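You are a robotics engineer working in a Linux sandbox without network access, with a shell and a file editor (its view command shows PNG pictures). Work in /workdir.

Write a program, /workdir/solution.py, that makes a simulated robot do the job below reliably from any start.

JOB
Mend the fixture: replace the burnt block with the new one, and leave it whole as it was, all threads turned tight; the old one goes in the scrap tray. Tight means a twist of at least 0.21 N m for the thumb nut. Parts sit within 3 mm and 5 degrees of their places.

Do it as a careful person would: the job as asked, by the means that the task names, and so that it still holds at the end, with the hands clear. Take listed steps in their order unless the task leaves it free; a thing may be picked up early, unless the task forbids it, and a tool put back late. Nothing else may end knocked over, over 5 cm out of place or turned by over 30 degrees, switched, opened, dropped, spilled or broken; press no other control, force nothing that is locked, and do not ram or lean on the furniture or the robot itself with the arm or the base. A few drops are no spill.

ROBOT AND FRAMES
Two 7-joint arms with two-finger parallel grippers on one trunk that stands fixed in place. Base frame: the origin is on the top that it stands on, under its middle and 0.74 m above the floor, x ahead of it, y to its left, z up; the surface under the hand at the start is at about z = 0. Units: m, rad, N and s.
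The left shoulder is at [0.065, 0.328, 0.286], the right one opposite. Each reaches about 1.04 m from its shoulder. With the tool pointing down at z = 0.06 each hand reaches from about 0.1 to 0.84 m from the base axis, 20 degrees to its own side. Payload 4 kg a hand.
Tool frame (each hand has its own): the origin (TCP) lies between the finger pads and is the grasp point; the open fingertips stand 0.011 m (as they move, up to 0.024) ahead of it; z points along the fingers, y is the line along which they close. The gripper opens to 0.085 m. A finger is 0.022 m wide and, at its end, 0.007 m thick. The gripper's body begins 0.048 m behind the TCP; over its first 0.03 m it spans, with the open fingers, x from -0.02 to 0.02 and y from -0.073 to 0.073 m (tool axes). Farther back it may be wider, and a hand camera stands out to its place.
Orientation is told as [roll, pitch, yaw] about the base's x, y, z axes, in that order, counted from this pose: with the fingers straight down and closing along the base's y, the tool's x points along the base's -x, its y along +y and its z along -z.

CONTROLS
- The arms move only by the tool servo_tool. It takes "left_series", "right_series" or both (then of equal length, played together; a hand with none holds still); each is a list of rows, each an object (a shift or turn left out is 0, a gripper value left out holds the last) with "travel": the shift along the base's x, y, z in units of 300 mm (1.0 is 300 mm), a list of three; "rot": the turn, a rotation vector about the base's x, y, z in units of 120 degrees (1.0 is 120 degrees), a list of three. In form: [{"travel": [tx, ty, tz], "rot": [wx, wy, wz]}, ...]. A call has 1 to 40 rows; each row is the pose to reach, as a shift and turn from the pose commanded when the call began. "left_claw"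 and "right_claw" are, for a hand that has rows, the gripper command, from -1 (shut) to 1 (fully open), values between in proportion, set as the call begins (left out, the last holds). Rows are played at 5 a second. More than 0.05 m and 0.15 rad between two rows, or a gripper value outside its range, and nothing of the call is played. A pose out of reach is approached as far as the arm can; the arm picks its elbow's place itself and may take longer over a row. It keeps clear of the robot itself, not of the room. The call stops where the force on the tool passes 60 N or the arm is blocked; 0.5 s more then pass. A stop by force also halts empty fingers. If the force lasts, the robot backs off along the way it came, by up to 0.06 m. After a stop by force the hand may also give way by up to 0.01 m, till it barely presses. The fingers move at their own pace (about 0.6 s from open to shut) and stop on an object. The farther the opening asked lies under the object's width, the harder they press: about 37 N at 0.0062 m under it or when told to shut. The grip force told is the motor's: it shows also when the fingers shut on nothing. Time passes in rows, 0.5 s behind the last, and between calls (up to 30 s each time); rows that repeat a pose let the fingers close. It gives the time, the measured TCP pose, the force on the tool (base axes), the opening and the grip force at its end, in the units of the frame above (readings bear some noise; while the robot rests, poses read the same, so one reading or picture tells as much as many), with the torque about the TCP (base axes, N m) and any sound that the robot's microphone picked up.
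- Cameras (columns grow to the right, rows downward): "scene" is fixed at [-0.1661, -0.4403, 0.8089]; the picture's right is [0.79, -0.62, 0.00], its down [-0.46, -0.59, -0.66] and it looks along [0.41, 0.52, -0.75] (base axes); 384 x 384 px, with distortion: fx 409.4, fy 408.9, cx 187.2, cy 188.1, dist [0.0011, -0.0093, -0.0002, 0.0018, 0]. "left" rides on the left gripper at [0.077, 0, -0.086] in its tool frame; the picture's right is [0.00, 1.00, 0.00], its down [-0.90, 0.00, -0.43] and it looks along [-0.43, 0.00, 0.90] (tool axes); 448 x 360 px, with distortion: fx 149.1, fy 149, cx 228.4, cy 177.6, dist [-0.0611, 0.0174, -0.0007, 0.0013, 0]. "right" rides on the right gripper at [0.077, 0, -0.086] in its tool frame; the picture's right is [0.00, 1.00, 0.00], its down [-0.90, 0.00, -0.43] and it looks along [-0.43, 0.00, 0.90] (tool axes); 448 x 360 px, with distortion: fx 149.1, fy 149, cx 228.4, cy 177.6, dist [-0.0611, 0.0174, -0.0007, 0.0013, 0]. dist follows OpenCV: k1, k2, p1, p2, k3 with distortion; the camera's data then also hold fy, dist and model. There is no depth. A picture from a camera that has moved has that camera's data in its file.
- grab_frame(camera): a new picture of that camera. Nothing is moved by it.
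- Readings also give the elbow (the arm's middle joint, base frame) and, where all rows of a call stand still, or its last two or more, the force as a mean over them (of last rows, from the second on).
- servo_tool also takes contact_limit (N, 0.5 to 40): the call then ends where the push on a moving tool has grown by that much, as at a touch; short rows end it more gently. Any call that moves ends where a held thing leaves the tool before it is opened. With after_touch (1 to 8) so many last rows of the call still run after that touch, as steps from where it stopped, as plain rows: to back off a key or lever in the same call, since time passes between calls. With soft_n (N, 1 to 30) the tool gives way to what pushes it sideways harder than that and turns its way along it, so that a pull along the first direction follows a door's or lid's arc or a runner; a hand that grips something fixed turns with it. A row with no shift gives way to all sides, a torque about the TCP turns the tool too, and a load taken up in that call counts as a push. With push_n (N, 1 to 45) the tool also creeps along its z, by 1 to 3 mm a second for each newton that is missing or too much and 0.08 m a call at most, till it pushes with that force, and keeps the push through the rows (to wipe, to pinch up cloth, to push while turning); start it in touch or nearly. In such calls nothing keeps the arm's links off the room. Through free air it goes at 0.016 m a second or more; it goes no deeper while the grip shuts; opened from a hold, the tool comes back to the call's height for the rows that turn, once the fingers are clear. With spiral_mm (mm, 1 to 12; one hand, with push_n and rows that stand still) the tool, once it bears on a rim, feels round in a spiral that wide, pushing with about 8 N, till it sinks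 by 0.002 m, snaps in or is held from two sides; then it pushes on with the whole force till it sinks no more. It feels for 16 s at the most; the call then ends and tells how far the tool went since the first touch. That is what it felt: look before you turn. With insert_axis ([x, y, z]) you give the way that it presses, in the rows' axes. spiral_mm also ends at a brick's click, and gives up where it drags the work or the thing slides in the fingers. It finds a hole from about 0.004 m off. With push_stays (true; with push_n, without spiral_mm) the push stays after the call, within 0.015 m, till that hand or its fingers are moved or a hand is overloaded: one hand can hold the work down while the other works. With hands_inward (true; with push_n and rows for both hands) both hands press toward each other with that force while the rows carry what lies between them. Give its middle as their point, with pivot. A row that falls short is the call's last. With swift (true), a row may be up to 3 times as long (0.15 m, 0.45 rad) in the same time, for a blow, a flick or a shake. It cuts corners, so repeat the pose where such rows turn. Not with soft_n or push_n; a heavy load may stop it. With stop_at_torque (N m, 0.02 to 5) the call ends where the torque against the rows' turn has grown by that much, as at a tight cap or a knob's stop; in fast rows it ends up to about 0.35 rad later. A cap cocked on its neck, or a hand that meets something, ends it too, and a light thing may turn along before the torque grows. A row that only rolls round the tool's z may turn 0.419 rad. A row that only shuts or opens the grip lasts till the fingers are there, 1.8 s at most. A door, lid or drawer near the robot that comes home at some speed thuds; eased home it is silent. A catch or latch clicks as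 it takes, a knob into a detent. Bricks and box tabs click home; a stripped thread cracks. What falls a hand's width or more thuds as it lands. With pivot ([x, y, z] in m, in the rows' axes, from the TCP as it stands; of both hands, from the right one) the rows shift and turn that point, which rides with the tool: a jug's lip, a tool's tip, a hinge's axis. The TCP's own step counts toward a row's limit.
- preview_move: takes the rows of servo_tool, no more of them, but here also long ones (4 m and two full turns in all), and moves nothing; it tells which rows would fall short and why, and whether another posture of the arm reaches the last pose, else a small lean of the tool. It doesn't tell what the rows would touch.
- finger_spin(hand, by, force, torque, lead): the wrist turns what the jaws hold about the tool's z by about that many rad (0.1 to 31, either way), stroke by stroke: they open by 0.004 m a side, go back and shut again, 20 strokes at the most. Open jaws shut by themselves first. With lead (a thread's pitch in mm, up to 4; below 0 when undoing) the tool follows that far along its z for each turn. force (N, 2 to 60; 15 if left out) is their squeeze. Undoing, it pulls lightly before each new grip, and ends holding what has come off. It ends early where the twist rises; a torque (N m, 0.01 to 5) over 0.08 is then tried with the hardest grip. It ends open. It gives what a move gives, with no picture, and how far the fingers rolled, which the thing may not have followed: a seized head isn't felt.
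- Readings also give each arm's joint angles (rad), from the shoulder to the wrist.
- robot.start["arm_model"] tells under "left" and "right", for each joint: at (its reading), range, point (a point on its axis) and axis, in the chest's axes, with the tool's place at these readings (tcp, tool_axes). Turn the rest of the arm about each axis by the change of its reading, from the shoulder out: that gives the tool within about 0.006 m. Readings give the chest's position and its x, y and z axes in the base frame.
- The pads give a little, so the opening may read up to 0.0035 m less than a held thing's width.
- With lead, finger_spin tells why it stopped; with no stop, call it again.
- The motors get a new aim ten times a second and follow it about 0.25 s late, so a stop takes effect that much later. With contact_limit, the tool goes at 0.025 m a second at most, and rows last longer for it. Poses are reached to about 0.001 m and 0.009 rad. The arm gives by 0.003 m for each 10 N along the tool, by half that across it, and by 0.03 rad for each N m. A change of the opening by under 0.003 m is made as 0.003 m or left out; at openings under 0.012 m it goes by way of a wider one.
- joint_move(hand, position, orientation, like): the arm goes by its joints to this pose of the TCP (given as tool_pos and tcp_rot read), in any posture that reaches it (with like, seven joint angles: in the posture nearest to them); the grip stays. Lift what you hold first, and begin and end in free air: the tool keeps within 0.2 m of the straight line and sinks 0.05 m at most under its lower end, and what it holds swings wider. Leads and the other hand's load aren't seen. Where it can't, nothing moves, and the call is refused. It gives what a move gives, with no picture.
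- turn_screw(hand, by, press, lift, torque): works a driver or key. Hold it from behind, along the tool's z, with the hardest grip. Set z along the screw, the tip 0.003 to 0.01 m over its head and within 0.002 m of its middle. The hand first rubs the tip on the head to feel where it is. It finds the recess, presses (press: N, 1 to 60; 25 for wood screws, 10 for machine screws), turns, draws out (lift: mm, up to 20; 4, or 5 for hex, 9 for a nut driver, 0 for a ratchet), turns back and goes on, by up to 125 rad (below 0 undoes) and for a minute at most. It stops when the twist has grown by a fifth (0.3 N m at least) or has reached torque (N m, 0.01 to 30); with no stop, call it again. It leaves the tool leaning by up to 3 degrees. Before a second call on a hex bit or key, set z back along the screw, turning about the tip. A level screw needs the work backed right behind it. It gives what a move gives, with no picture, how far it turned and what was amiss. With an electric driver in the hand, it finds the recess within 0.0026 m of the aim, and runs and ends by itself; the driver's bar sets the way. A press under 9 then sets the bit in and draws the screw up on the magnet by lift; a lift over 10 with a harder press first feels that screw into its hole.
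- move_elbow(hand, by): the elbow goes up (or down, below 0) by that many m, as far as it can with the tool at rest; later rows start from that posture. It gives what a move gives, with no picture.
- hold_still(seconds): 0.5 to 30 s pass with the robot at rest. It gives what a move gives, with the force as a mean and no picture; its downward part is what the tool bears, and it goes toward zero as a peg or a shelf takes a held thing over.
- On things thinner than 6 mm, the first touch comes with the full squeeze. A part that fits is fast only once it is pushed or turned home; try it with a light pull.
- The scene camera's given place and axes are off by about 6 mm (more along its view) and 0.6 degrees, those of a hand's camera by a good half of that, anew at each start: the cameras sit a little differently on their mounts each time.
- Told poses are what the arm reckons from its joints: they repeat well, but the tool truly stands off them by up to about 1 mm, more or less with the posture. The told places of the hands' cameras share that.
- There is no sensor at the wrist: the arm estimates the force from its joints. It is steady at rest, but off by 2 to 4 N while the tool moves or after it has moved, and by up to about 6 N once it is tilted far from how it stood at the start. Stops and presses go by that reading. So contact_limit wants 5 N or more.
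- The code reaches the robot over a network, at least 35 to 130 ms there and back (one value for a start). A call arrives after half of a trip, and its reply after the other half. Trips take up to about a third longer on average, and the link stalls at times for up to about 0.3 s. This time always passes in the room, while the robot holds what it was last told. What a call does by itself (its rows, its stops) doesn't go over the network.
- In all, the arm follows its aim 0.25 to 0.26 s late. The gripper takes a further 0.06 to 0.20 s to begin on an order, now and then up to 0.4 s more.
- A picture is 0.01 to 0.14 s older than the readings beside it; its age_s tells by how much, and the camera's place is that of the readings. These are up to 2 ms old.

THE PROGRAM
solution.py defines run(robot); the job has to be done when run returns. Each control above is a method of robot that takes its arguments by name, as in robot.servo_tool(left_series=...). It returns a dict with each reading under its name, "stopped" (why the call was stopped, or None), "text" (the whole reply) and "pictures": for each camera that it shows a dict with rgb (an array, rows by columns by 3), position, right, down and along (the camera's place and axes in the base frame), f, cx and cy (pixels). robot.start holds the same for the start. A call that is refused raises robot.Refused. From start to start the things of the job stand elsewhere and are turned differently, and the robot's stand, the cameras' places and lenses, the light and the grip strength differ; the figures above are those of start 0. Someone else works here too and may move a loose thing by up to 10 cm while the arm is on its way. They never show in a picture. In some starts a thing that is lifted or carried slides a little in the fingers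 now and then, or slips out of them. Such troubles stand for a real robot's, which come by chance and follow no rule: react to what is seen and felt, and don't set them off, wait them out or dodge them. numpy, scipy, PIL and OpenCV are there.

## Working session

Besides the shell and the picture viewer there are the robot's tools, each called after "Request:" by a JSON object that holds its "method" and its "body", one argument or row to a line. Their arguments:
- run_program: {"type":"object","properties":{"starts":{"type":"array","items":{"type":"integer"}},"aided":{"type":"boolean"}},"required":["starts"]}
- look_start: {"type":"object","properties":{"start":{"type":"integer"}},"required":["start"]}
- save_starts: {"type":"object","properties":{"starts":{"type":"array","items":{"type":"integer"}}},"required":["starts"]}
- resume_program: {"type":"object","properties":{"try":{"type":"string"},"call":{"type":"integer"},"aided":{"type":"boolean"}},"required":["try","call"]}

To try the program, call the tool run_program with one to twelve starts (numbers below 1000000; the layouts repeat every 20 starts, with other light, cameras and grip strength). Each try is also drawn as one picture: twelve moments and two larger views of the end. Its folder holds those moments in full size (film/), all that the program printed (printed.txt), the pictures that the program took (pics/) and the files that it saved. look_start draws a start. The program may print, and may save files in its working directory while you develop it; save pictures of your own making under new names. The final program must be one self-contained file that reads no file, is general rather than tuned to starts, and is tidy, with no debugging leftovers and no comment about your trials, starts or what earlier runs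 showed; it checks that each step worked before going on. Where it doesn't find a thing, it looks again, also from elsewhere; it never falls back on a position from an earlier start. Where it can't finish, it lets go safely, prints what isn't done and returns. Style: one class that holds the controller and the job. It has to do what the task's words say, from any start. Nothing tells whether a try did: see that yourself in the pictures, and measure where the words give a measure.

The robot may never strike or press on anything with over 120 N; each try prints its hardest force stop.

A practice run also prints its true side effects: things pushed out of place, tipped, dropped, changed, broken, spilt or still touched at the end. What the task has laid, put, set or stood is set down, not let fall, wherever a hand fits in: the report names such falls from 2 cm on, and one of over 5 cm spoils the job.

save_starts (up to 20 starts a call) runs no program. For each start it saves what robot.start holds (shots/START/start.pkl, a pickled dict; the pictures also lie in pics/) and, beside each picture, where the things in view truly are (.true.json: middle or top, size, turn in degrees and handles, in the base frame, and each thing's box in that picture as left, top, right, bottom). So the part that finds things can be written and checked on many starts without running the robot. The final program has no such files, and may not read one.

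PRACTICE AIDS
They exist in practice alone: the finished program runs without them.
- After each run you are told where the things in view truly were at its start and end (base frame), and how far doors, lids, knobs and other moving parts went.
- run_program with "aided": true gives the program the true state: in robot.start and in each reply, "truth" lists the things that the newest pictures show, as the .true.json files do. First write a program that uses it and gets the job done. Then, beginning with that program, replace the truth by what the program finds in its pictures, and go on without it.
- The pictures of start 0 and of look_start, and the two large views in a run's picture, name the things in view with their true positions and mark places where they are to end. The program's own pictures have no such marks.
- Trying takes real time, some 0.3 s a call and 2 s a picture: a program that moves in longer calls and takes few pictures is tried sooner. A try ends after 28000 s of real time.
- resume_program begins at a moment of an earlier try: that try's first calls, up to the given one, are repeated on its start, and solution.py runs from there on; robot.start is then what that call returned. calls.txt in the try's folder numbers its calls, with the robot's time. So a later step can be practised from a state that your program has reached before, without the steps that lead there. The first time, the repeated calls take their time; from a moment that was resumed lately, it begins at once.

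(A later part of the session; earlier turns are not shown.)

View /tmp/scenes.png

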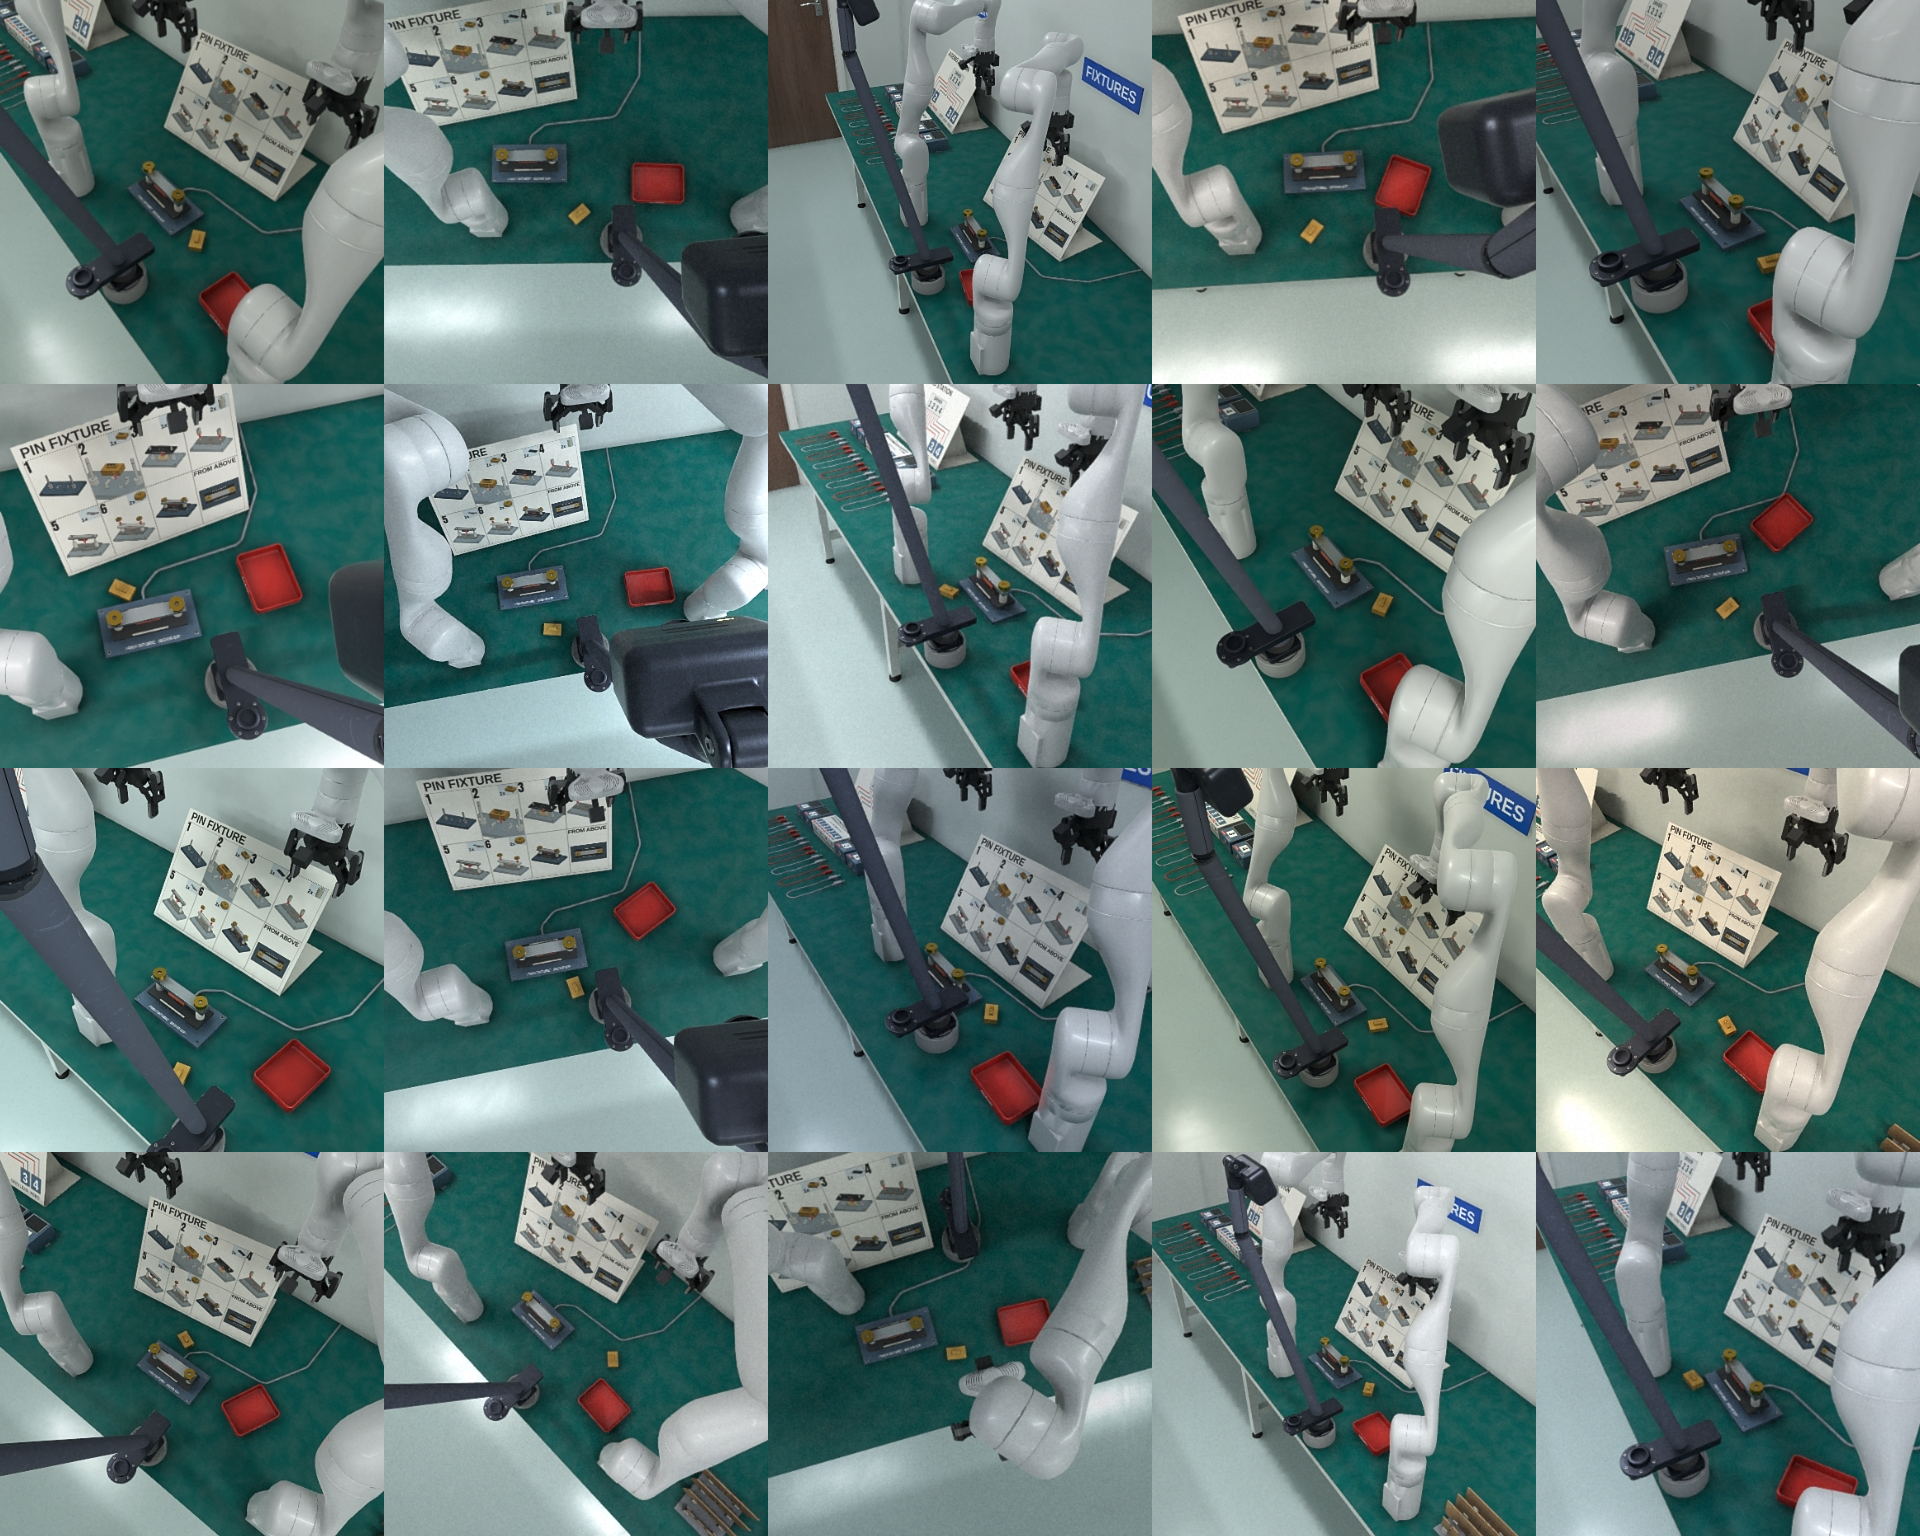

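```bash
cd /workdir; python3 -c "
from PIL import Image
a=Image.open('shots/5/pics/000_scene.png').resize((1536,1536),Image.LANCZOS); a.save('/tmp/a.png')
W=Image.new('RGB',(448*4,360*4))
for i,s in enumerate([0,1,2,3,5,12,15,17]):
    W.paste(Image.open(f'shots/{s}/pics/000_left.png'),((i%2)*896,(i//2)*360))
    W.paste(Image.open(f'shots/{s}/pics/000_right.png'),((i%2)*896+448,(i//2)*360))
W.save('/tmp/lefts.png')
import pickle
for s in range(20):
    d=pickle.load(open(f'shots/{s}/start.pkl','rb'))
    print(s,d['left_tool_pos'],d['left_tcp_rot'],d['right_tool_pos'],d['right_tcp_rot'],d['chest position'],d['pictures']['scene']['position'],d['pictures']['left']['f'],d['pictures']['right']['f'],d['pictures']['left']['rgb'].shape, d['arm_model']['left']['point'][0], d['arm_model']['right']['point'][0])
"
```

```text
0 [0.363, 0.2813, 0.335] [0.0, 0.0, 0.0] [0.4423, -0.1251, 0.2841] [-0.002, 0.0, 0.0] [0.0002, 0.0, 0.2859] [-0.1661 -0.4403  0.8089] 149.1 149.1 (360, 448, 3) [0.06, 0.33, -0.1283] [0.06, -0.33, -0.1283]
1 [0.3565, 0.5498, 0.3689] [0.0, 0.0, 0.0] [0.3723, 0.0584, 0.3277] [0.002, -0.002, 0.0] [-0.0001, 0.0001, 0.2857] [-0.1166  0.1278  1.0879] 149.1 149.1 (360, 448, 3) [0.06, 0.33, -0.1283] [0.06, -0.33, -0.1283]
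2 [0.3987, 0.5294, 0.3733] [0.0, 0.0, 0.0] [0.3763, -0.0046, 0.3738] [0.0, 0.0, -0.002] [0.0001, 0.0001, 0.2856] [-0.3503 -1.1395  1.0926] 149.1 149.1 (360, 448, 3) [0.06, 0.33, -0.1283] [0.06, -0.33, -0.1283]
3 [0.4255, 0.5822, 0.2747] [0.002, 0.0, 0.0] [0.3759, 0.012, 0.2934] [0.0, 0.0, -0.002] [-0.0002, -0.0001, 0.2858] [-0.218   0.1282  1.0464] 149.1 149.1 (360, 448, 3) [0.06, 0.33, -0.1283] [0.06, -0.33, -0.1283]
4 [0.4083, 0.2115, 0.3371] [0.0, 0.0, 0.0] [0.3623, -0.1032, 0.3809] [0.0, 0.0, 0.0] [-0.0001, -0.0001, 0.2856] [-0.2292 -0.5993  0.6552] 149.1 149.1 (360, 448, 3) [0.06, 0.33, -0.1283] [0.06, -0.33, -0.1283]
5 [0.4824, 0.471, 0.2747] [0.0, 0.0, 0.0] [0.375, 0.0278, 0.3402] [0.0, 0.0, 0.0] [-0.0001, 0.0001, 0.2858] [-0.1498  0.119   1.0148] 149.1 149.1 (360, 448, 3) [0.06, 0.33, -0.1283] [0.06, -0.33, -0.1283]
6 [0.4334, 0.4058, 0.3323] [0.0, -0.002, -0.002] [0.458, -0.0427, 0.3624] [0.0, 0.0, 0.0] [-0.0001, 0.0001, 0.2857] [-0.1299  0.0843  1.0657] 149.1 149.1 (360, 448, 3) [0.06, 0.33, -0.1283] [0.06, -0.33, -0.1283]
7 [0.414, 0.3526, 0.3335] [0.0, -0.002, 0.0] [0.3759, 0.0102, 0.3437] [0.0, 0.0, 0.0] [-0.0, -0.0002, 0.2857] [-0.3801 -0.8116  0.9124] 149.1 149.1 (360, 448, 3) [0.06, 0.33, -0.1283] [0.06, -0.33, -0.1283]
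8 [0.4002, 0.2261, 0.2816] [0.002, -0.003, -0.002] [0.369, -0.0724, 0.3577] [0.0, -0.002, 0.0] [-0.0, 0.0002, 0.2858] [-0.1596 -0.4582  0.8092] 149.1 149.1 (360, 448, 3) [0.06, 0.33, -0.1283] [0.06, -0.33, -0.1283]
9 [0.4157, 0.4747, 0.3357] [0.0, 0.0, 0.0] [0.3755, 0.0025, 0.3258] [0.002, 0.0, 0.0] [0.0001, 0.0, 0.2856] [-0.0806  0.151   1.0711] 149.1 149.1 (360, 448, 3) [0.06, 0.33, -0.1283] [0.06, -0.33, -0.1283]
10 [0.3735, 0.5036, 0.3449] [0.0, 0.0, 0.0] [0.4501, 0.0912, 0.3061] [0.0, 0.0, 0.002] [-0.0001, 0.0, 0.2857] [-0.2377 -0.1929  0.8595] 149.1 149.1 (360, 448, 3) [0.06, 0.33, -0.1283] [0.06, -0.33, -0.1283]
11 [0.4086, 0.4972, 0.3166] [0.0, 0.0, 0.0] [0.3764, -0.008, 0.303] [0.002, 0.0, 0.0] [0.0002, 0.0, 0.2859] [-0.0946  0.1031  1.0998] 149.1 149.1 (360, 448, 3) [0.06, 0.33, -0.1283] [0.06, -0.33, -0.1283]
12 [0.4224, 0.4636, 0.3143] [0.0, 0.0, 0.0] [0.3761, -0.0077, 0.3223] [0.0, 0.0, -0.001] [-0.0001, -0.0001, 0.2858] [-0.2976 -0.5345  0.7582] 149.1 149.1 (360, 448, 3) [0.06, 0.33, -0.1283] [0.06, -0.33, -0.1283]
13 [0.4291, 0.6179, 0.2939] [0.0, 0.0, 0.0] [0.3728, 0.052, 0.3222] [0.001, 0.0, 0.0] [0.0, 0.0001, 0.2857] [-0.313  -0.5818  1.1489] 149.1 149.1 (360, 448, 3) [0.06, 0.33, -0.1283] [0.06, -0.33, -0.1283]
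14 [0.4323, 0.3287, 0.3798] [0.0, -0.002, -0.002] [0.4529, -0.0778, 0.3718] [0.0, 0.0, 0.002] [0.0, -0.0001, 0.2856] [-0.1928 -0.389   0.845 ] 149.1 149.1 (360, 448, 3) [0.06, 0.33, -0.1283] [0.06, -0.33, -0.1283]
15 [0.449, 0.3071, 0.3781] [0.0, -0.003, 0.0] [0.4502, -0.0938, 0.3136] [0.0, 0.0, 0.0] [-0.0001, -0.0002, 0.2859] [-0.0442 -0.1851  0.979 ] 149.1 149.1 (360, 448, 3) [0.06, 0.33, -0.1283] [0.06, -0.33, -0.1283]
16 [0.4161, 0.1957, 0.3683] [0.0, -0.002, 0.0] [0.4476, -0.1058, 0.2937] [0.0, 0.0, 0.0] [0.0, 0.0001, 0.2858] [-0.0027 -0.1978  0.9968] 149.1 149.1 (360, 448, 3) [0.06, 0.33, -0.1283] [0.06, -0.33, -0.1283]
17 [0.454, -0.0751, 0.3552] [0.0, 0.0, 0.0] [0.3912, -0.6038, 0.3453] [0.0, 0.0, 0.0] [-0.0001, 0.0001, 0.2857] [ 0.4148 -0.1461  1.0577] 149.1 149.1 (360, 448, 3) [0.06, 0.33, -0.1283] [0.06, -0.33, -0.1283]
18 [0.3808, 0.4981, 0.3728] [0.0, 0.0, -0.001] [0.3762, 0.0109, 0.3536] [0.0, 0.0, 0.0] [0.0001, -0.0, 0.2859] [-0.5194 -0.9258  1.2301] 149.1 149.1 (360, 448, 3) [0.06, 0.33, -0.1283] [0.06, -0.33, -0.1283]
19 [0.4122, 0.4724, 0.36] [0.0, 0.0, 0.0] [0.3763, 0.0126, 0.3448] [0.0, -0.002, 0.0] [-0.0002, -0.0, 0.2859] [-0.1731 -0.5021  0.7882] 149.1 149.1 (360, 448, 3) [0.06, 0.33, -0.1283] [0.06, -0.33, -0.1283]
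```

View /tmp/a.png

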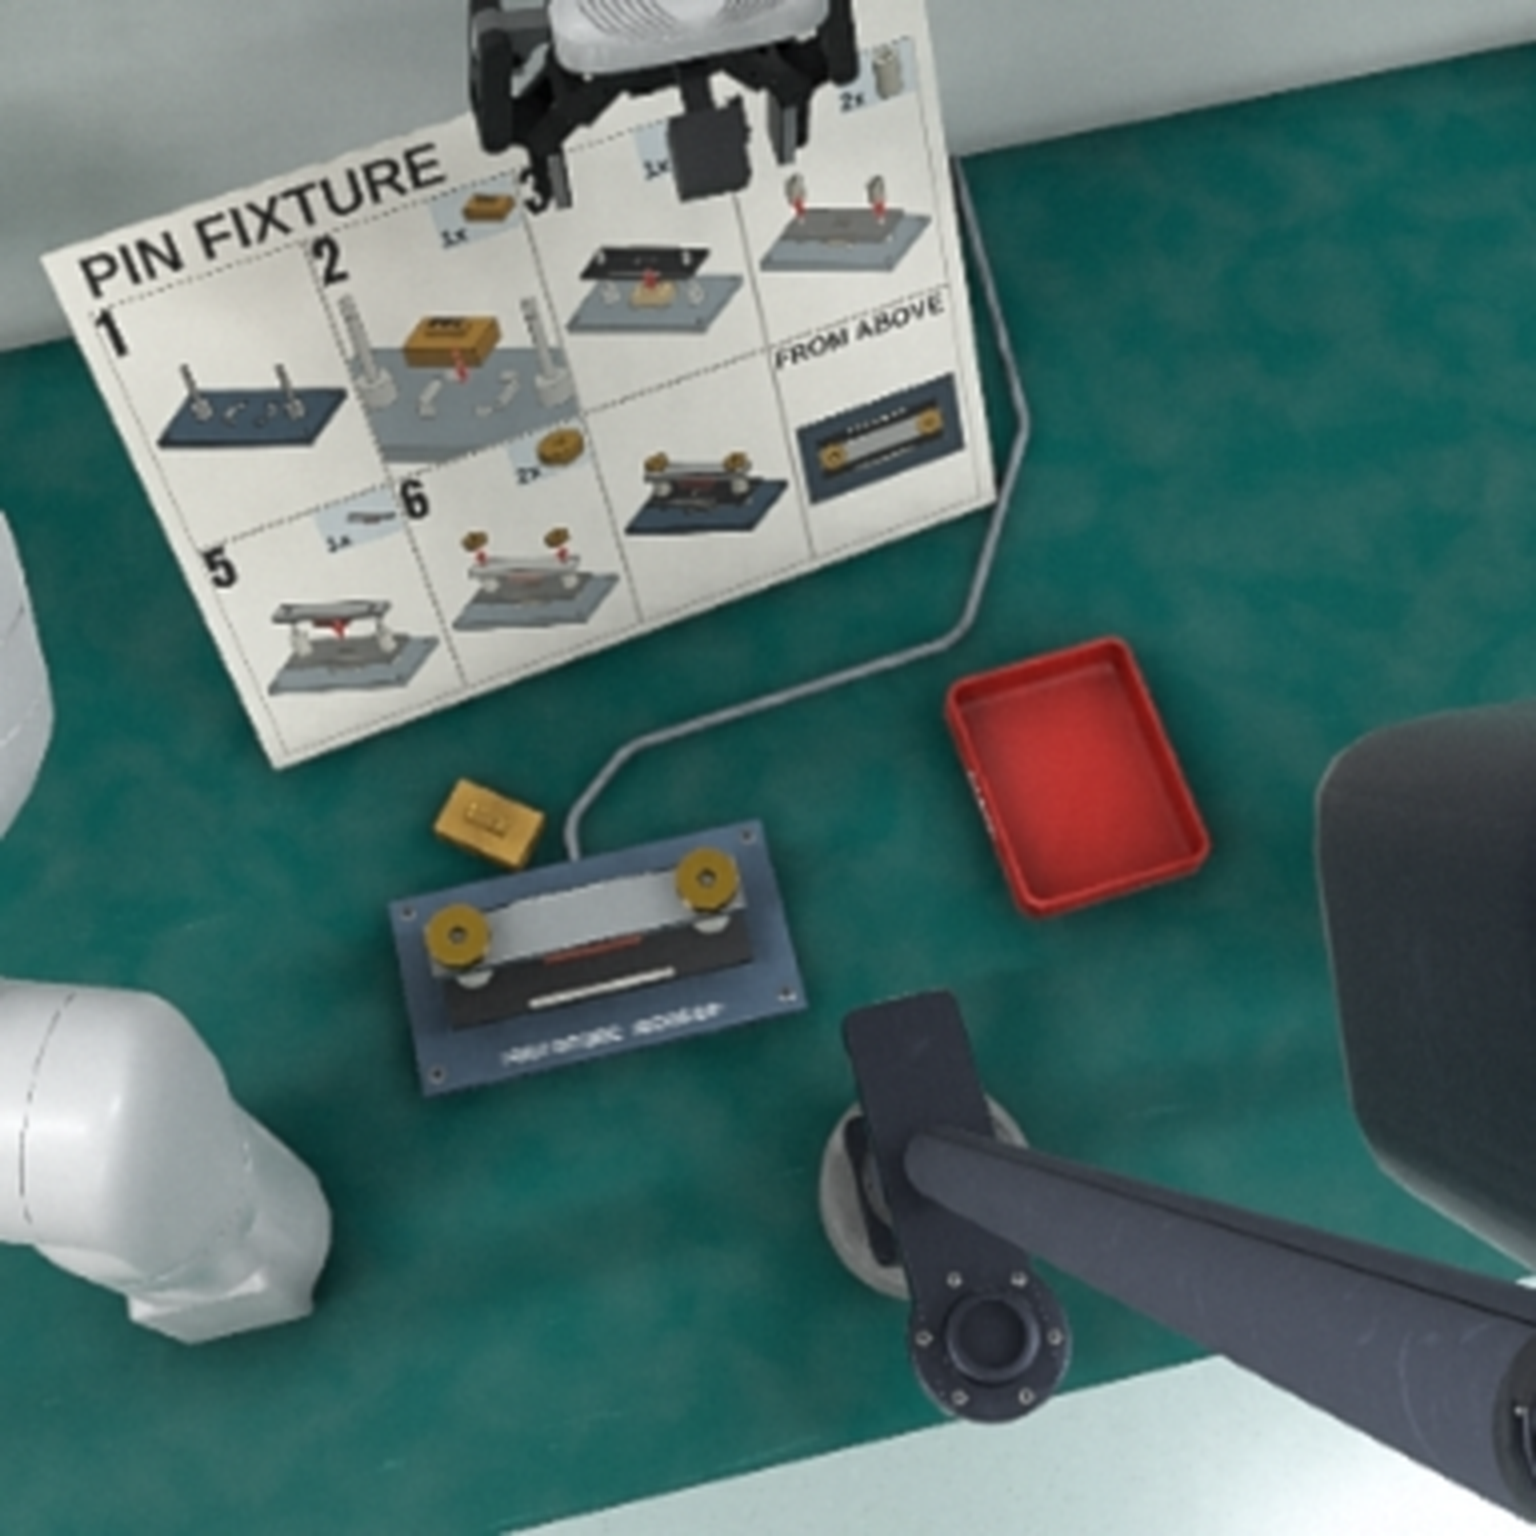

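View /tmp/lefts.png

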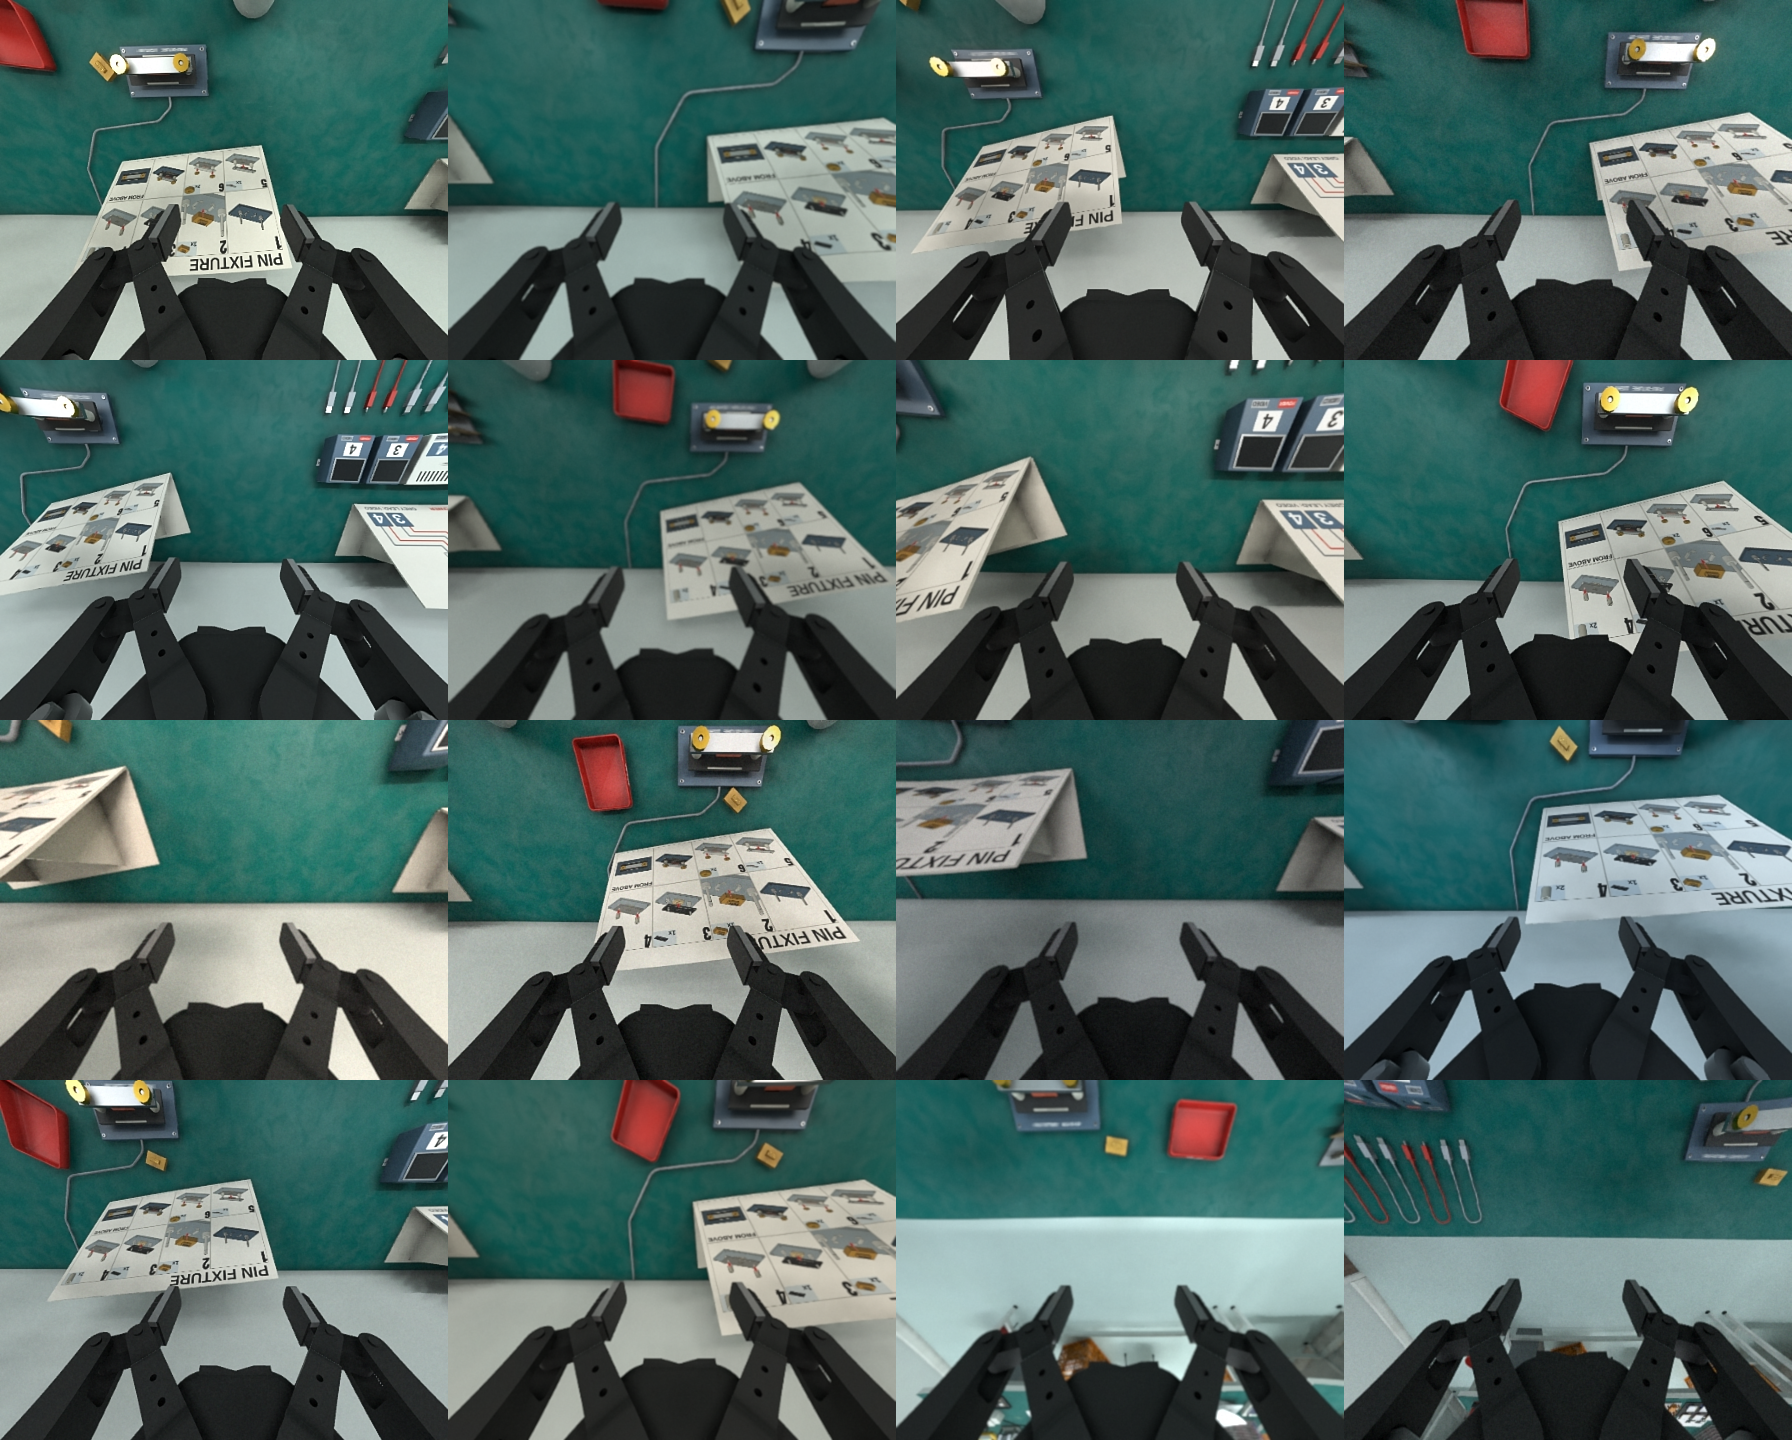

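```bash
mkdir -p /workdir/dev && cd /workdir && cat > dev/base.py <<'EOF'
import time, pickle
import numpy as np
from scipy.spatial.transform import Rotation as Rot

DOWN = np.diag([-1.0, 1.0, -1.0])

def rot_of(yaw, pitch=0.0, roll=0.0):
    return Rot.from_euler('z', yaw).as_matrix() @ Rot.from_euler('y', pitch).as_matrix() @ Rot.from_euler('x', roll).as_matrix() @ DOWN

class Arm:
    def __init__(self, robot, hand):
        self.robot, self.hand = robot, hand
        self.last = robot.start
        self.sync()
        self.log = []
    def pose(self):
        r = self.last
        return np.array(r[self.hand + '_tool_pos']), Rot.from_euler('xyz', r[self.hand + '_tcp_rot']).as_matrix() @ DOWN
    def sync(self):
        self.p, self.R = self.pose()
    def note(self, tag):
        r = self.last; h = self.hand
        print(f"{tag:18s} t={r['time']:.1f} p={r[h+'_tool_pos']} cmd={np.round(self.p,4).tolist()} r={r[h+'_tcp_rot']} F={r[h+'_contact_force']} T={r[h+'_ft_torque']} gap={r[h+'_finger_gap']} f={r[h+'_finger_force']} q={r[h+'_joint angles']} stop={r['stopped']} pics={list(r.get('pictures',{}))}")
    def move(self, p=None, R=None, gap=None, step=0.045, rstep=0.14, hold=0, tag='move', **kw):
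        p = self.p if p is None else np.array(p, float)
        R = self.R if R is None else R
        while True:
            d = p - self.p
            w = Rot.from_matrix(R @ self.R.T).as_rotvec()
            n = max(1, int(np.ceil(max(np.linalg.norm(d) / step, np.linalg.norm(w) / rstep))))
            m = min(n, 40 - hold)
            fr = [(i + 1) / n for i in range(m)] + [m / n] * hold
            rows = [{'travel': (d * f / 0.3).tolist(), 'rot': (w * f / np.radians(120)).tolist()} for f in fr]
            a = {self.hand + '_series': rows}
            if gap is not None:
                a[self.hand + '_claw'] = float(np.clip(gap / 0.085 * 2 - 1, -1, 1))
            t0 = time.time()
            self.last = self.robot.servo_tool(**a, **kw)
            self.p = self.p + d * fr[-1]
            self.R = Rot.from_rotvec(w * fr[-1]).as_matrix() @ self.R
            self.note(tag + f' {time.time()-t0:.1f}s')
            if self.last['stopped']:
                print(self.last['text'])
                self.sync()
                return self.last
            if m == n:
                return self.last
    def snap(self, name):
        t0 = time.time()
        r = self.robot.grab_frame(camera=self.hand)
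        pic = r['pictures'][self.hand]
        self.log.append((name, pic, {k: v for k, v in self.last.items() if k not in ('pictures',)}, r.get('truth')))
        print('snap', name, f'{time.time()-t0:.1f}s', list(r))
        return pic
    def save(self):
        pickle.dump(self.log, open('log.pkl', 'wb'))
EOF
cat dev/base.py > solution.py; cat >> solution.py <<'EOF'

def run(robot):
    A = Arm(robot, 'left')
    c = np.array([0.205, 0.13, 0])
    A.move([0.25, 0.13, 0.335])
    print(A.last['text'])
    print(list(A.last))
    A.snap('high')
    A.move([0.25, 0.13, 0.2])
    A.snap('mid')
    A.move([0.25, 0.13, 0.125])
    A.snap('low')
    A.move([0.205, 0.13, 0.125])
    A.snap('over')
    A.move([0.205, 0.19, 0.125])
    A.snap('overnut')
    A.move([0.205, 0.13, 0.15], rot_of(np.pi/2))
    A.snap('y90')
    A.move([0.205, 0.13, 0.15], rot_of(0))
    A.move([0.205, 0.13, 0.15], rot_of(-np.pi/2))
    A.snap('y-90')
    A.move([0.205, 0.13, 0.15], rot_of(-np.pi*0.99))
    A.snap('y-180')
    A.move([0.205, 0.13, 0.2], rot_of(-np.pi/2))
    A.move([0.205, 0.13, 0.2], rot_of(0))
    for y in (0.27, 0.17, 0.07):
        A.move([0.37, y, 0.2], rot_of(0, -0.5))
        A.snap('leaf')
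    A.move([0.3, 0.2, 0.3], rot_of(0))
    for g in (0.06, 0.04, 0.03, 0.02, 0.0):
        A.move(gap=g, hold=3)
        A.snap(f'gap{g}')
    A.save()
EOF
```

```text
(no output)
```

Request:
{"method": "run_program", "body": {
  "starts": [0],
  "aided": true
}}

```text
start 0: the program ran to its end; ended at 41 s after 36 calls; force stops 0; side effects: none; picture: runs/002_start0/film.png
truly, at the start (base frame, m): new block middle [0.192, -0.017, 0.013], turned 38.0 degrees; nest plate middle [0.205, 0.13, 0.033], turned -90.0 degrees; bridge bar middle [0.205, 0.13, 0.065], turned -90.0 degrees; white sleeve middle [0.205, 0.19, 0.051], turned -90.0 degrees; white sleeve middle [0.205, 0.07, 0.051], turned -90.0 degrees; thumb nut middle [0.205, 0.19, 0.083], turned -90.0 degrees; thumb nut middle [0.205, 0.07, 0.083], turned -90.0 degrees; burnt block middle [0.205, 0.13, 0.025], turned -90.0 degrees; scrap tray top [0.145, -0.2, 0.004], turned -93.0 degrees; fixture leaflet middle [0.5, 0.174, 0.133], turned -84.0 degrees; scrap tray middle [0.145, -0.2, 0.014], turned -93.0 degrees
truly, at the end (base frame, m): new block middle [0.192, -0.017, 0.013], turned 38.0 degrees; nest plate middle [0.205, 0.13, 0.033], turned -90.0 degrees; bridge bar middle [0.205, 0.13, 0.065], turned -90.0 degrees; white sleeve middle [0.205, 0.19, 0.051], turned -90.0 degrees; white sleeve middle [0.205, 0.07, 0.051], turned -90.0 degrees; thumb nut middle [0.205, 0.19, 0.083], turned -90.0 degrees; thumb nut middle [0.205, 0.07, 0.083], turned -90.0 degrees; burnt block middle [0.205, 0.13, 0.025], turned -90.0 degrees; fixture leaflet middle [0.5, 0.174, 0.133], turned -84.0 degrees; scrap tray middle [0.145, -0.2, 0.014], turned -93.0 degrees
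.902] F=[-1.3, -2.6, -1.3] T=[0.19, -0.11, 0.2] gap=0.0851 f=0.1 q=[1.7, -0.316, 1.103, 2.522, 1.114, 0.606, 0.846] stop=None pics=[]
snap leaf 1.2s ['stopped', 'text', 'taken', 'truth', 'pictures']
move 1.6s          t=28.1 p=[0.37, 0.1723, 0.1999] cmd=[0.37, 0.17, 0.2] r=[-0.384, -0.33, 0.903] F=[-1.8, -0.7, -0.8] T=[0.03, -0.2, 0.08] gap=0.0851 f=0.0 q=[1.888, 0.037, 1.175, 2.4, 0.731, 0.445, 0.962] stop=None pics=[]
snap leaf 0.9s ['stopped', 'text', 'taken', 'truth', 'pictures']
move 1.0s          t=29.4 p=[0.3703, 0.071, 0.1996] cmd=[0.37, 0.07, 0.2] r=[-0.384, -0.333, 0.902] F=[-2.0, 0.4, -0.4] T=[-0.17, 0.05, -0.07] gap=0.0851 f=0.1 q=[1.768, 0.278, 0.927, 2.185, 0.363, 0.496, 1.114] stop=None pics=[]
snap leaf 1.0s ['stopped', 'text', 'taken', 'truth', 'pictures']
move 2.5s          t=31.8 p=[0.3011, 0.2018, 0.3005] cmd=[0.3, 0.2, 0.3] r=[0.003, -0.001, 0.833] F=[-2.0, -1.0, -1.9] T=[0.26, -0.3, -0.21] gap=0.0851 f=0.0 q=[1.656, -0.178, 1.018, 1.965, 0.159, 1.278, 1.614] stop=None pics=[]
move 1.4s          t=33.6 p=[0.3005, 0.2013, 0.2995] cmd=[0.3, 0.2, 0.3] r=[0.003, -0.001, 0.833] F=[-2.2, -1.0, -2.0] T=[0.34, -0.24, -0.15] gap=0.0605 f=0.1 q=[1.656, -0.176, 1.018, 1.967, 0.159, 1.276, 1.614] stop=None pics=[]
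snap gap0.06 1.2s ['stopped', 'text', 'taken', 'truth', 'pictures']
move 1.4s          t=35.4 p=[0.3005, 0.2013, 0.2995] cmd=[0.3, 0.2, 0.3] r=[0.003, -0.001, 0.833] F=[-2.1, -1.1, -1.8] T=[0.34, -0.24, -0.15] gap=0.0405 f=0.0 q=[1.656, -0.176, 1.018, 1.967, 0.159, 1.276, 1.614] stop=None pics=[]
snap gap0.04 1.5s ['stopped', 'text', 'taken', 'truth', 'pictures']
move 1.3s          t=37.1 p=[0.3005, 0.2013, 0.2995] cmd=[0.3, 0.2, 0.3] r=[0.003, -0.001, 0.833] F=[-2.2, -1.1, -2.0] T=[0.36, -0.25, -0.14] gap=0.0304 f=0.0 q=[1.656, -0.176, 1.018, 1.967, 0.159, 1.276, 1.614] stop=None pics=[]
snap gap0.03 1.1s ['stopped', 'text', 'taken', 'truth', 'pictures']
move 1.3s          t=38.8 p=[0.3005, 0.2013, 0.2995] cmd=[0.3, 0.2, 0.3] r=[0.003, -0.001, 0.833] F=[-2.1, -1.1, -2.0] T=[0.35, -0.25, -0.15] gap=0.0205 f=0.1 q=[1.656, -0.176, 1.018, 1.967, 0.159, 1.276, 1.614] stop=None pics=[]
snap gap0.02 1.0s ['stopped', 'text', 'taken', 'truth', 'pictures']
move 1.5s          t=40.6 p=[0.3005, 0.2013, 0.2995] cmd=[0.3, 0.2, 0.3] r=[0.003, -0.001, 0.833] F=[-2.0, -1.2, -1.6] T=[0.39, -0.22, -0.14] gap=0.0 f=26.8 q=[1.656, -0.176, 1.018, 1.967, 0.159, 1.276, 1.614] stop=None pics=[]
snap gap0.0 1.5s ['stopped', 'text', 'taken', 'truth', 'pictures']
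```

```bash
cd /workdir; ls -R runs | head -60; cat runs/002_start0/printed.txt | cut -c1-330 | head -60; cat runs/002_start0/calls.txt | head
```

```text
runs:
002_start0

runs/002_start0:
calls.txt
film
film.png
log.pkl
pics
printed.txt
solution.py

runs/002_start0/film:
00_0s.png
01_5s.png
02_5s.png
03_11s.png
04_17s.png
05_24s.png
06_24s.png
07_29s.png
08_35s.png
09_41s.png
10_41s.png
11_41s.png

runs/002_start0/pics:
000_left.json
000_left.png
000_right.json
000_right.png
000_scene.json
000_scene.png
002_left.json
002_left.png
004_left.json
004_left.png
006_left.json
006_left.png
009_left.json
009_left.png
011_left.json
011_left.png
014_left.json
014_left.png
018_left.json
018_left.png
020_left.json
020_left.png
025_left.json
025_left.png
027_left.json
027_left.png
029_left.json
029_left.png
033_left.json
033_left.png
036_left.json
036_left.png
038_left.json
move 1.4s          t=1.6 p=[0.2501, 0.1297, 0.334] cmd=[0.25, 0.13, 0.335] r=[0.005, -0.002, 0.0] F=[0.2, 0.6, -1.4] T=[-0.09, 0.18, -0.2] gap=0.0851 f=0.0 q=[2.224, -0.3, 1.096, 1.868, 0.274, 1.422, 1.953] stop=None pics=[]
time: 1.6
left_tool_pos: [0.2501, 0.1297, 0.334]
left_tcp_rot: [0.005, -0.002, 0.0]
left_contact_force: [0.2, 0.6, -1.4]
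left_ft_torque: [-0.09, 0.18, -0.2]
left_finger_gap: 0.0851
left_finger_force: 0.0
left_joint angles: [2.224, -0.3, 1.096, 1.868, 0.274, 1.422, 1.953]
left_elbow: [0.1389, 0.4189, 0.6889]
right_tool_pos: [0.4423, -0.1251, 0.284]
right_tcp_rot: [-0.002, 0.002, 0.0]
right_contact_force: [-0.4, -0.2, -0.2]
right_ft_torque: [0.02, -0.04, 0.05]
right_finger_gap: 0.0851
right_finger_force: 0.0
right_joint angles: [0.052, 0.394, -0.635, 1.525, 0.239, 1.302, 2.428]
right_elbow: [0.2182, -0.3282, 0.676]
left joints allow a turn about the tool's z of: [2.094, -5.236]
chest position: [0.0002, 0.0, 0.2859]
chest axes: [[1.0, 0.0, 0.0], [0.0, 1.0, 0.0], [0.0, 0.0, 1.0]]
['stopped', 'text', 'time', 'left_tool_pos', 'left_tcp_rot', 'left_contact_force', 'left_ft_torque', 'left_finger_gap', 'left_finger_force', 'left_joint angles', 'left_elbow', 'right_tool_pos', 'right_tcp_rot', 'right_contact_force', 'right_ft_torque', 'right_finger_gap', 'right_finger_force', 'right_joint angles', 'right_elbow'
snap high 1.0s ['stopped', 'text', 'taken', 'truth', 'pictures']
move 1.3s          t=3.2 p=[0.2502, 0.13, 0.1999] cmd=[0.25, 0.13, 0.2] r=[0.0, 0.002, 0.0] F=[-0.4, -1.0, -0.6] T=[0.12, 0.08, -0.04] gap=0.0851 f=0.0 q=[2.656, -0.286, 1.658, 2.201, 0.353, 0.948, 1.936] stop=None pics=[]
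snap mid 1.1s ['stopped', 'text', 'taken', 'truth', 'pictures']
move 0.9s          t=4.3 p=[0.2498, 0.1301, 0.1252] cmd=[0.25, 0.13, 0.125] r=[0.002, 0.003, 0.0] F=[-0.8, 0.0, -0.1] T=[-0.05, 0.02, -0.12] gap=0.0851 f=0.0 q=[3.025, -0.426, 2.032, 2.33, 0.602, 0.709, 1.705] stop=None pics=[]
snap low 0.8s ['stopped', 'text', 'taken', 'truth', 'pictures']
move 0.9s          t=5.3 p=[0.2052, 0.1303, 0.1252] cmd=[0.205, 0.13, 0.125] r=[0.0, -0.003, 0.002] F=[-0.9, 0.2, -0.8] T=[-0.02, -0.04, -0.08] gap=0.0851 f=0.0 q=[3.061, -0.38, 1.939, 2.416, 0.599, 0.67, 1.555] stop=None pics=[]
snap over 1.5s ['stopped', 'text', 'taken', 'truth', 'pictures']
move 1.8s          t=7.6 p=[0.2057, 0.1895, 0.1253] cmd=[0.205, 0.19, 0.125] r=[0.0, 0.0, 0.0] F=[-2.0, 0.2, -0.8] T=[-0.15, -0.16, -0.07] gap=0.0851 f=0.1 q=[2.89, -0.15, 2.119, 2.531, 0.248, 0.546, 2.162] stop=None pics=[]
snap overnut 0.8s ['stopped', 'text', 'taken', 'truth', 'pictures']
move 2.5s          t=10.7 p=[0.2055, 0.1295, 0.15] cmd=[0.205, 0.13, 0.15] r=[-0.002, -0.002, 1.571] F=[-1.6, 0.4, -1.0] T=[-0.09, -0.11, -0.01] gap=0.0851 f=0.0 q=[2.974, -0.253, 1.922, 2.368, 0.367, 0.719, 0.246] stop=None pics=[]
snap y90 1.3s ['stopped', 'text', 'taken', 'truth', 'pictures']
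move 2.4s          t=13.7 p=[0.2051, 0.1299, 0.1495] cmd=[0.205, 0.13, 0.15] r=[-0.005, 0.002, 0.002] F=[-1.5, -0.6, -0.7] T=[0.06, -0.08, -0.05] gap=0.0851 f=0.0 q=[2.894, -0.632, 1.503, 2.375, 0.785, 0.979, 1.227] stop=None pics=[]
move 2.4s          t=16.7 p=[0.2054, 0.1299, 0.15] cmd=[0.205, 0.13, 0.15] r=[-0.004, 0.0, -1.574] F=[-1.7, 0.8, 0.6] T=[-0.09, -0.12, -0.09] gap=0.0851 f=0.1 q=[3.032, -1.028, 1.234, 2.368, 0.96, 1.396, 2.417] stop=None pics=[]
snap y-90 1.4s ['stopped', 'text', 'taken', 'truth', 'pictures']
move 1.7s          t=18.6 p=[0.2056, 0.1308, 0.1499] cmd=[0.205, 0.13, 0.15] r=[0.0, -0.002, -2.278] F=[-2.0, 0.5, -0.1] T=[0.03, -0.02, -0.1] gap=0.0851 f=0.0 q=[3.061, -1.089, 1.187, 2.37, 0.972, 1.47, 3.065] stop=None pics=[]
snap y-180 1.2s ['stopped', 'text', 'taken', 'truth', 'pictures']
move 2.3s          t=21.5 p=[0.2056, 0.1317, 0.1998] cmd=[0.205, 0.13, 0.2] r=[0.0, -0.007, -0.733] F=[-2.3, 0.2, -2.8] T=[-0.03, -0.22, -0.24] gap=0.0851 f=0.1 q=[2.772, -0.646, 1.265, 2.278, 0.675, 1.176, 2.004] stop=None pics=[]
move 2.8s          t=24.4 p=[0.2056, 0.1314, 0.1994] cmd=[0.205, 0.13, 0.2] r=[0.002, -0.007, 0.838] F=[-1.5, -1.1, -1.2] T=[0.13, -0.07, -0.11] gap=0.0851 f=0.1 q=[2.489, -0.188, 1.421, 2.271, 0.243, 0.918, 1.082] stop=None pics=[]
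move 2.3s          t=26.1 p=[0.3702, 0.2715, 0.1996] cmd=[0.37, 0.27, 0.2] r=[-0.382, -0.327, 0.902] F=[-1.3, -2.6, -1.3] T=[0.19, -0.11, 0.2] gap=0.0851 f=0.1 q=[1.7, -0.316, 1.103, 2.522, 1.114, 0.606, 0.846] stop=None pics=[]
snap leaf 1.2s ['stopped', 'text', 'taken', 'truth', 'pictures']
move 1.6s          t=28.1 p=[0.37, 0.1723, 0.1999] cmd=[0.37, 0.17, 0.2] r=[-0.384, -0.33, 0.903] F=[-1.8, -0.7, -0.8] T=[0.03, -0.2, 0.08] gap=0.0851 f=0.0 q=[1.888, 0.037, 1.175, 2.4, 0.731, 0.445, 0.962] stop=None pics=[]
snap leaf 0.9s ['stopped', 'text', 'taken', 'truth', 'pictures']
move 1.0s          t=29.4 p=[0.3703, 0.071, 0.1996] cmd=[0.37, 0.07, 0.2] r=[-0.384, -0.333, 0.902] F=[-2.0, 0.4, -0.4] T=[-0.17, 0.05, -0.07] gap=0.0851 f=0.1 q=[1.768, 0.278, 0.927, 2.185, 0.363, 0.496, 1.114] stop=None pics=[]
snap leaf 1.0s ['stopped', 'text', 'taken', 'truth', 'pictures']
move 2.5s          t=31.8 p=[0.3011, 0.2018, 0.3005] cmd=[0.3, 0.2, 0.3] r=[0.003, -0.001, 0.833] F=[-2.0, -1.0, -1.9] T=[0.26, -0.3, -0.21] gap=0.0851 f=0.0 q=[1.656, -0.178, 1.018, 1.965, 0.159, 1.278, 1.614] stop=None pics=[]
move 1.4s          t=33.6 p=[0.3005, 0.2013, 0.2995] cmd=[0.3, 0.2, 0.3] r=[0.003, -0.001, 0.833] F=[-2.2, -1.0, -2.0] T=[0.34, -0.24, -0.15] gap=0.0605 f=0.1 q=[1.656, -0.176, 1.018, 1.967, 0.159, 1.276, 1.614] stop=None pics=[]
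snap gap0.06 1.2s ['stopped', 'text', 'taken', 'truth', 'pictures']
move 1.4s          t=35.4 p=[0.3005, 0.2013, 0.2995] cmd=[0.3, 0.2, 0.3] r=[0.003, -0.001, 0.833] F=[-2.1, -1.1, -1.8] T=[0.34, -0.24, -0.15] gap=0.0405 f=0.0 q=[1.656, -0.176, 1.018, 1.967, 0.159, 1.276, 1.614] stop=None pics=[]
snap gap0.04 1.5s ['stopped', 'text', 'taken', 'truth', 'pictures']
move 1.3s          t=37.1 p=[0.3005, 0.2013, 0.2995] cmd=[0.3, 0.2, 0.3] r=[0.003, -0.001, 0.833] F=[-2.2, -1.1, -2.0] T=[0.36, -0.25, -0.14] gap=0.0304 f=0.0 q=[1.656, -0.176, 1.018, 1.967, 0.159, 1.276, 1.614] stop=None pics=[]
snap gap0.03 1.1s ['stopped', 'text', 'taken', 'truth', 'pictures']
move 1.3s          t=38.8 p=[0.3005, 0.2013, 0.2995] cmd=[0.3, 0.2, 0.3] r=[0.003, -0.001, 0.833] F=[-2.1, -1.1, -2.0] T=[0.35, -0.25, -0.15] gap=0.0205 f=0.1 q=[1.656, -0.176, 1.018, 1.967, 0.159, 1.276, 1.614] stop=None pics=[]
snap gap0.02 1.0s ['stopped', 'text', 'taken', 'truth', 'pictures']
move 1.5s          t=40.6 p=[0.3005, 0.2013, 0.2995] cmd=[0.3, 0.2, 0.3] r=[0.003, -0.001, 0.833] F=[-2.0, -1.2, -1.6] T=[0.39, -0.22, -0.14] gap=0.0 f=26.8 q=[1.656, -0.176, 1.018, 1.967, 0.159, 1.276, 1.614] stop=None pics=[]
snap gap0.0 1.5s ['stopped', 'text', 'taken', 'truth', 'pictures']
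1 1.6 s servo_tool
2 1.7 s grab_frame
3 3.2 s servo_tool
4 3.3 s grab_frame
5 4.3 s servo_tool
6 4.3 s grab_frame
7 5.3 s servo_tool
8 5.4 s grab_frame
9 7.6 s servo_tool
10 7.7 s grab_frame
```

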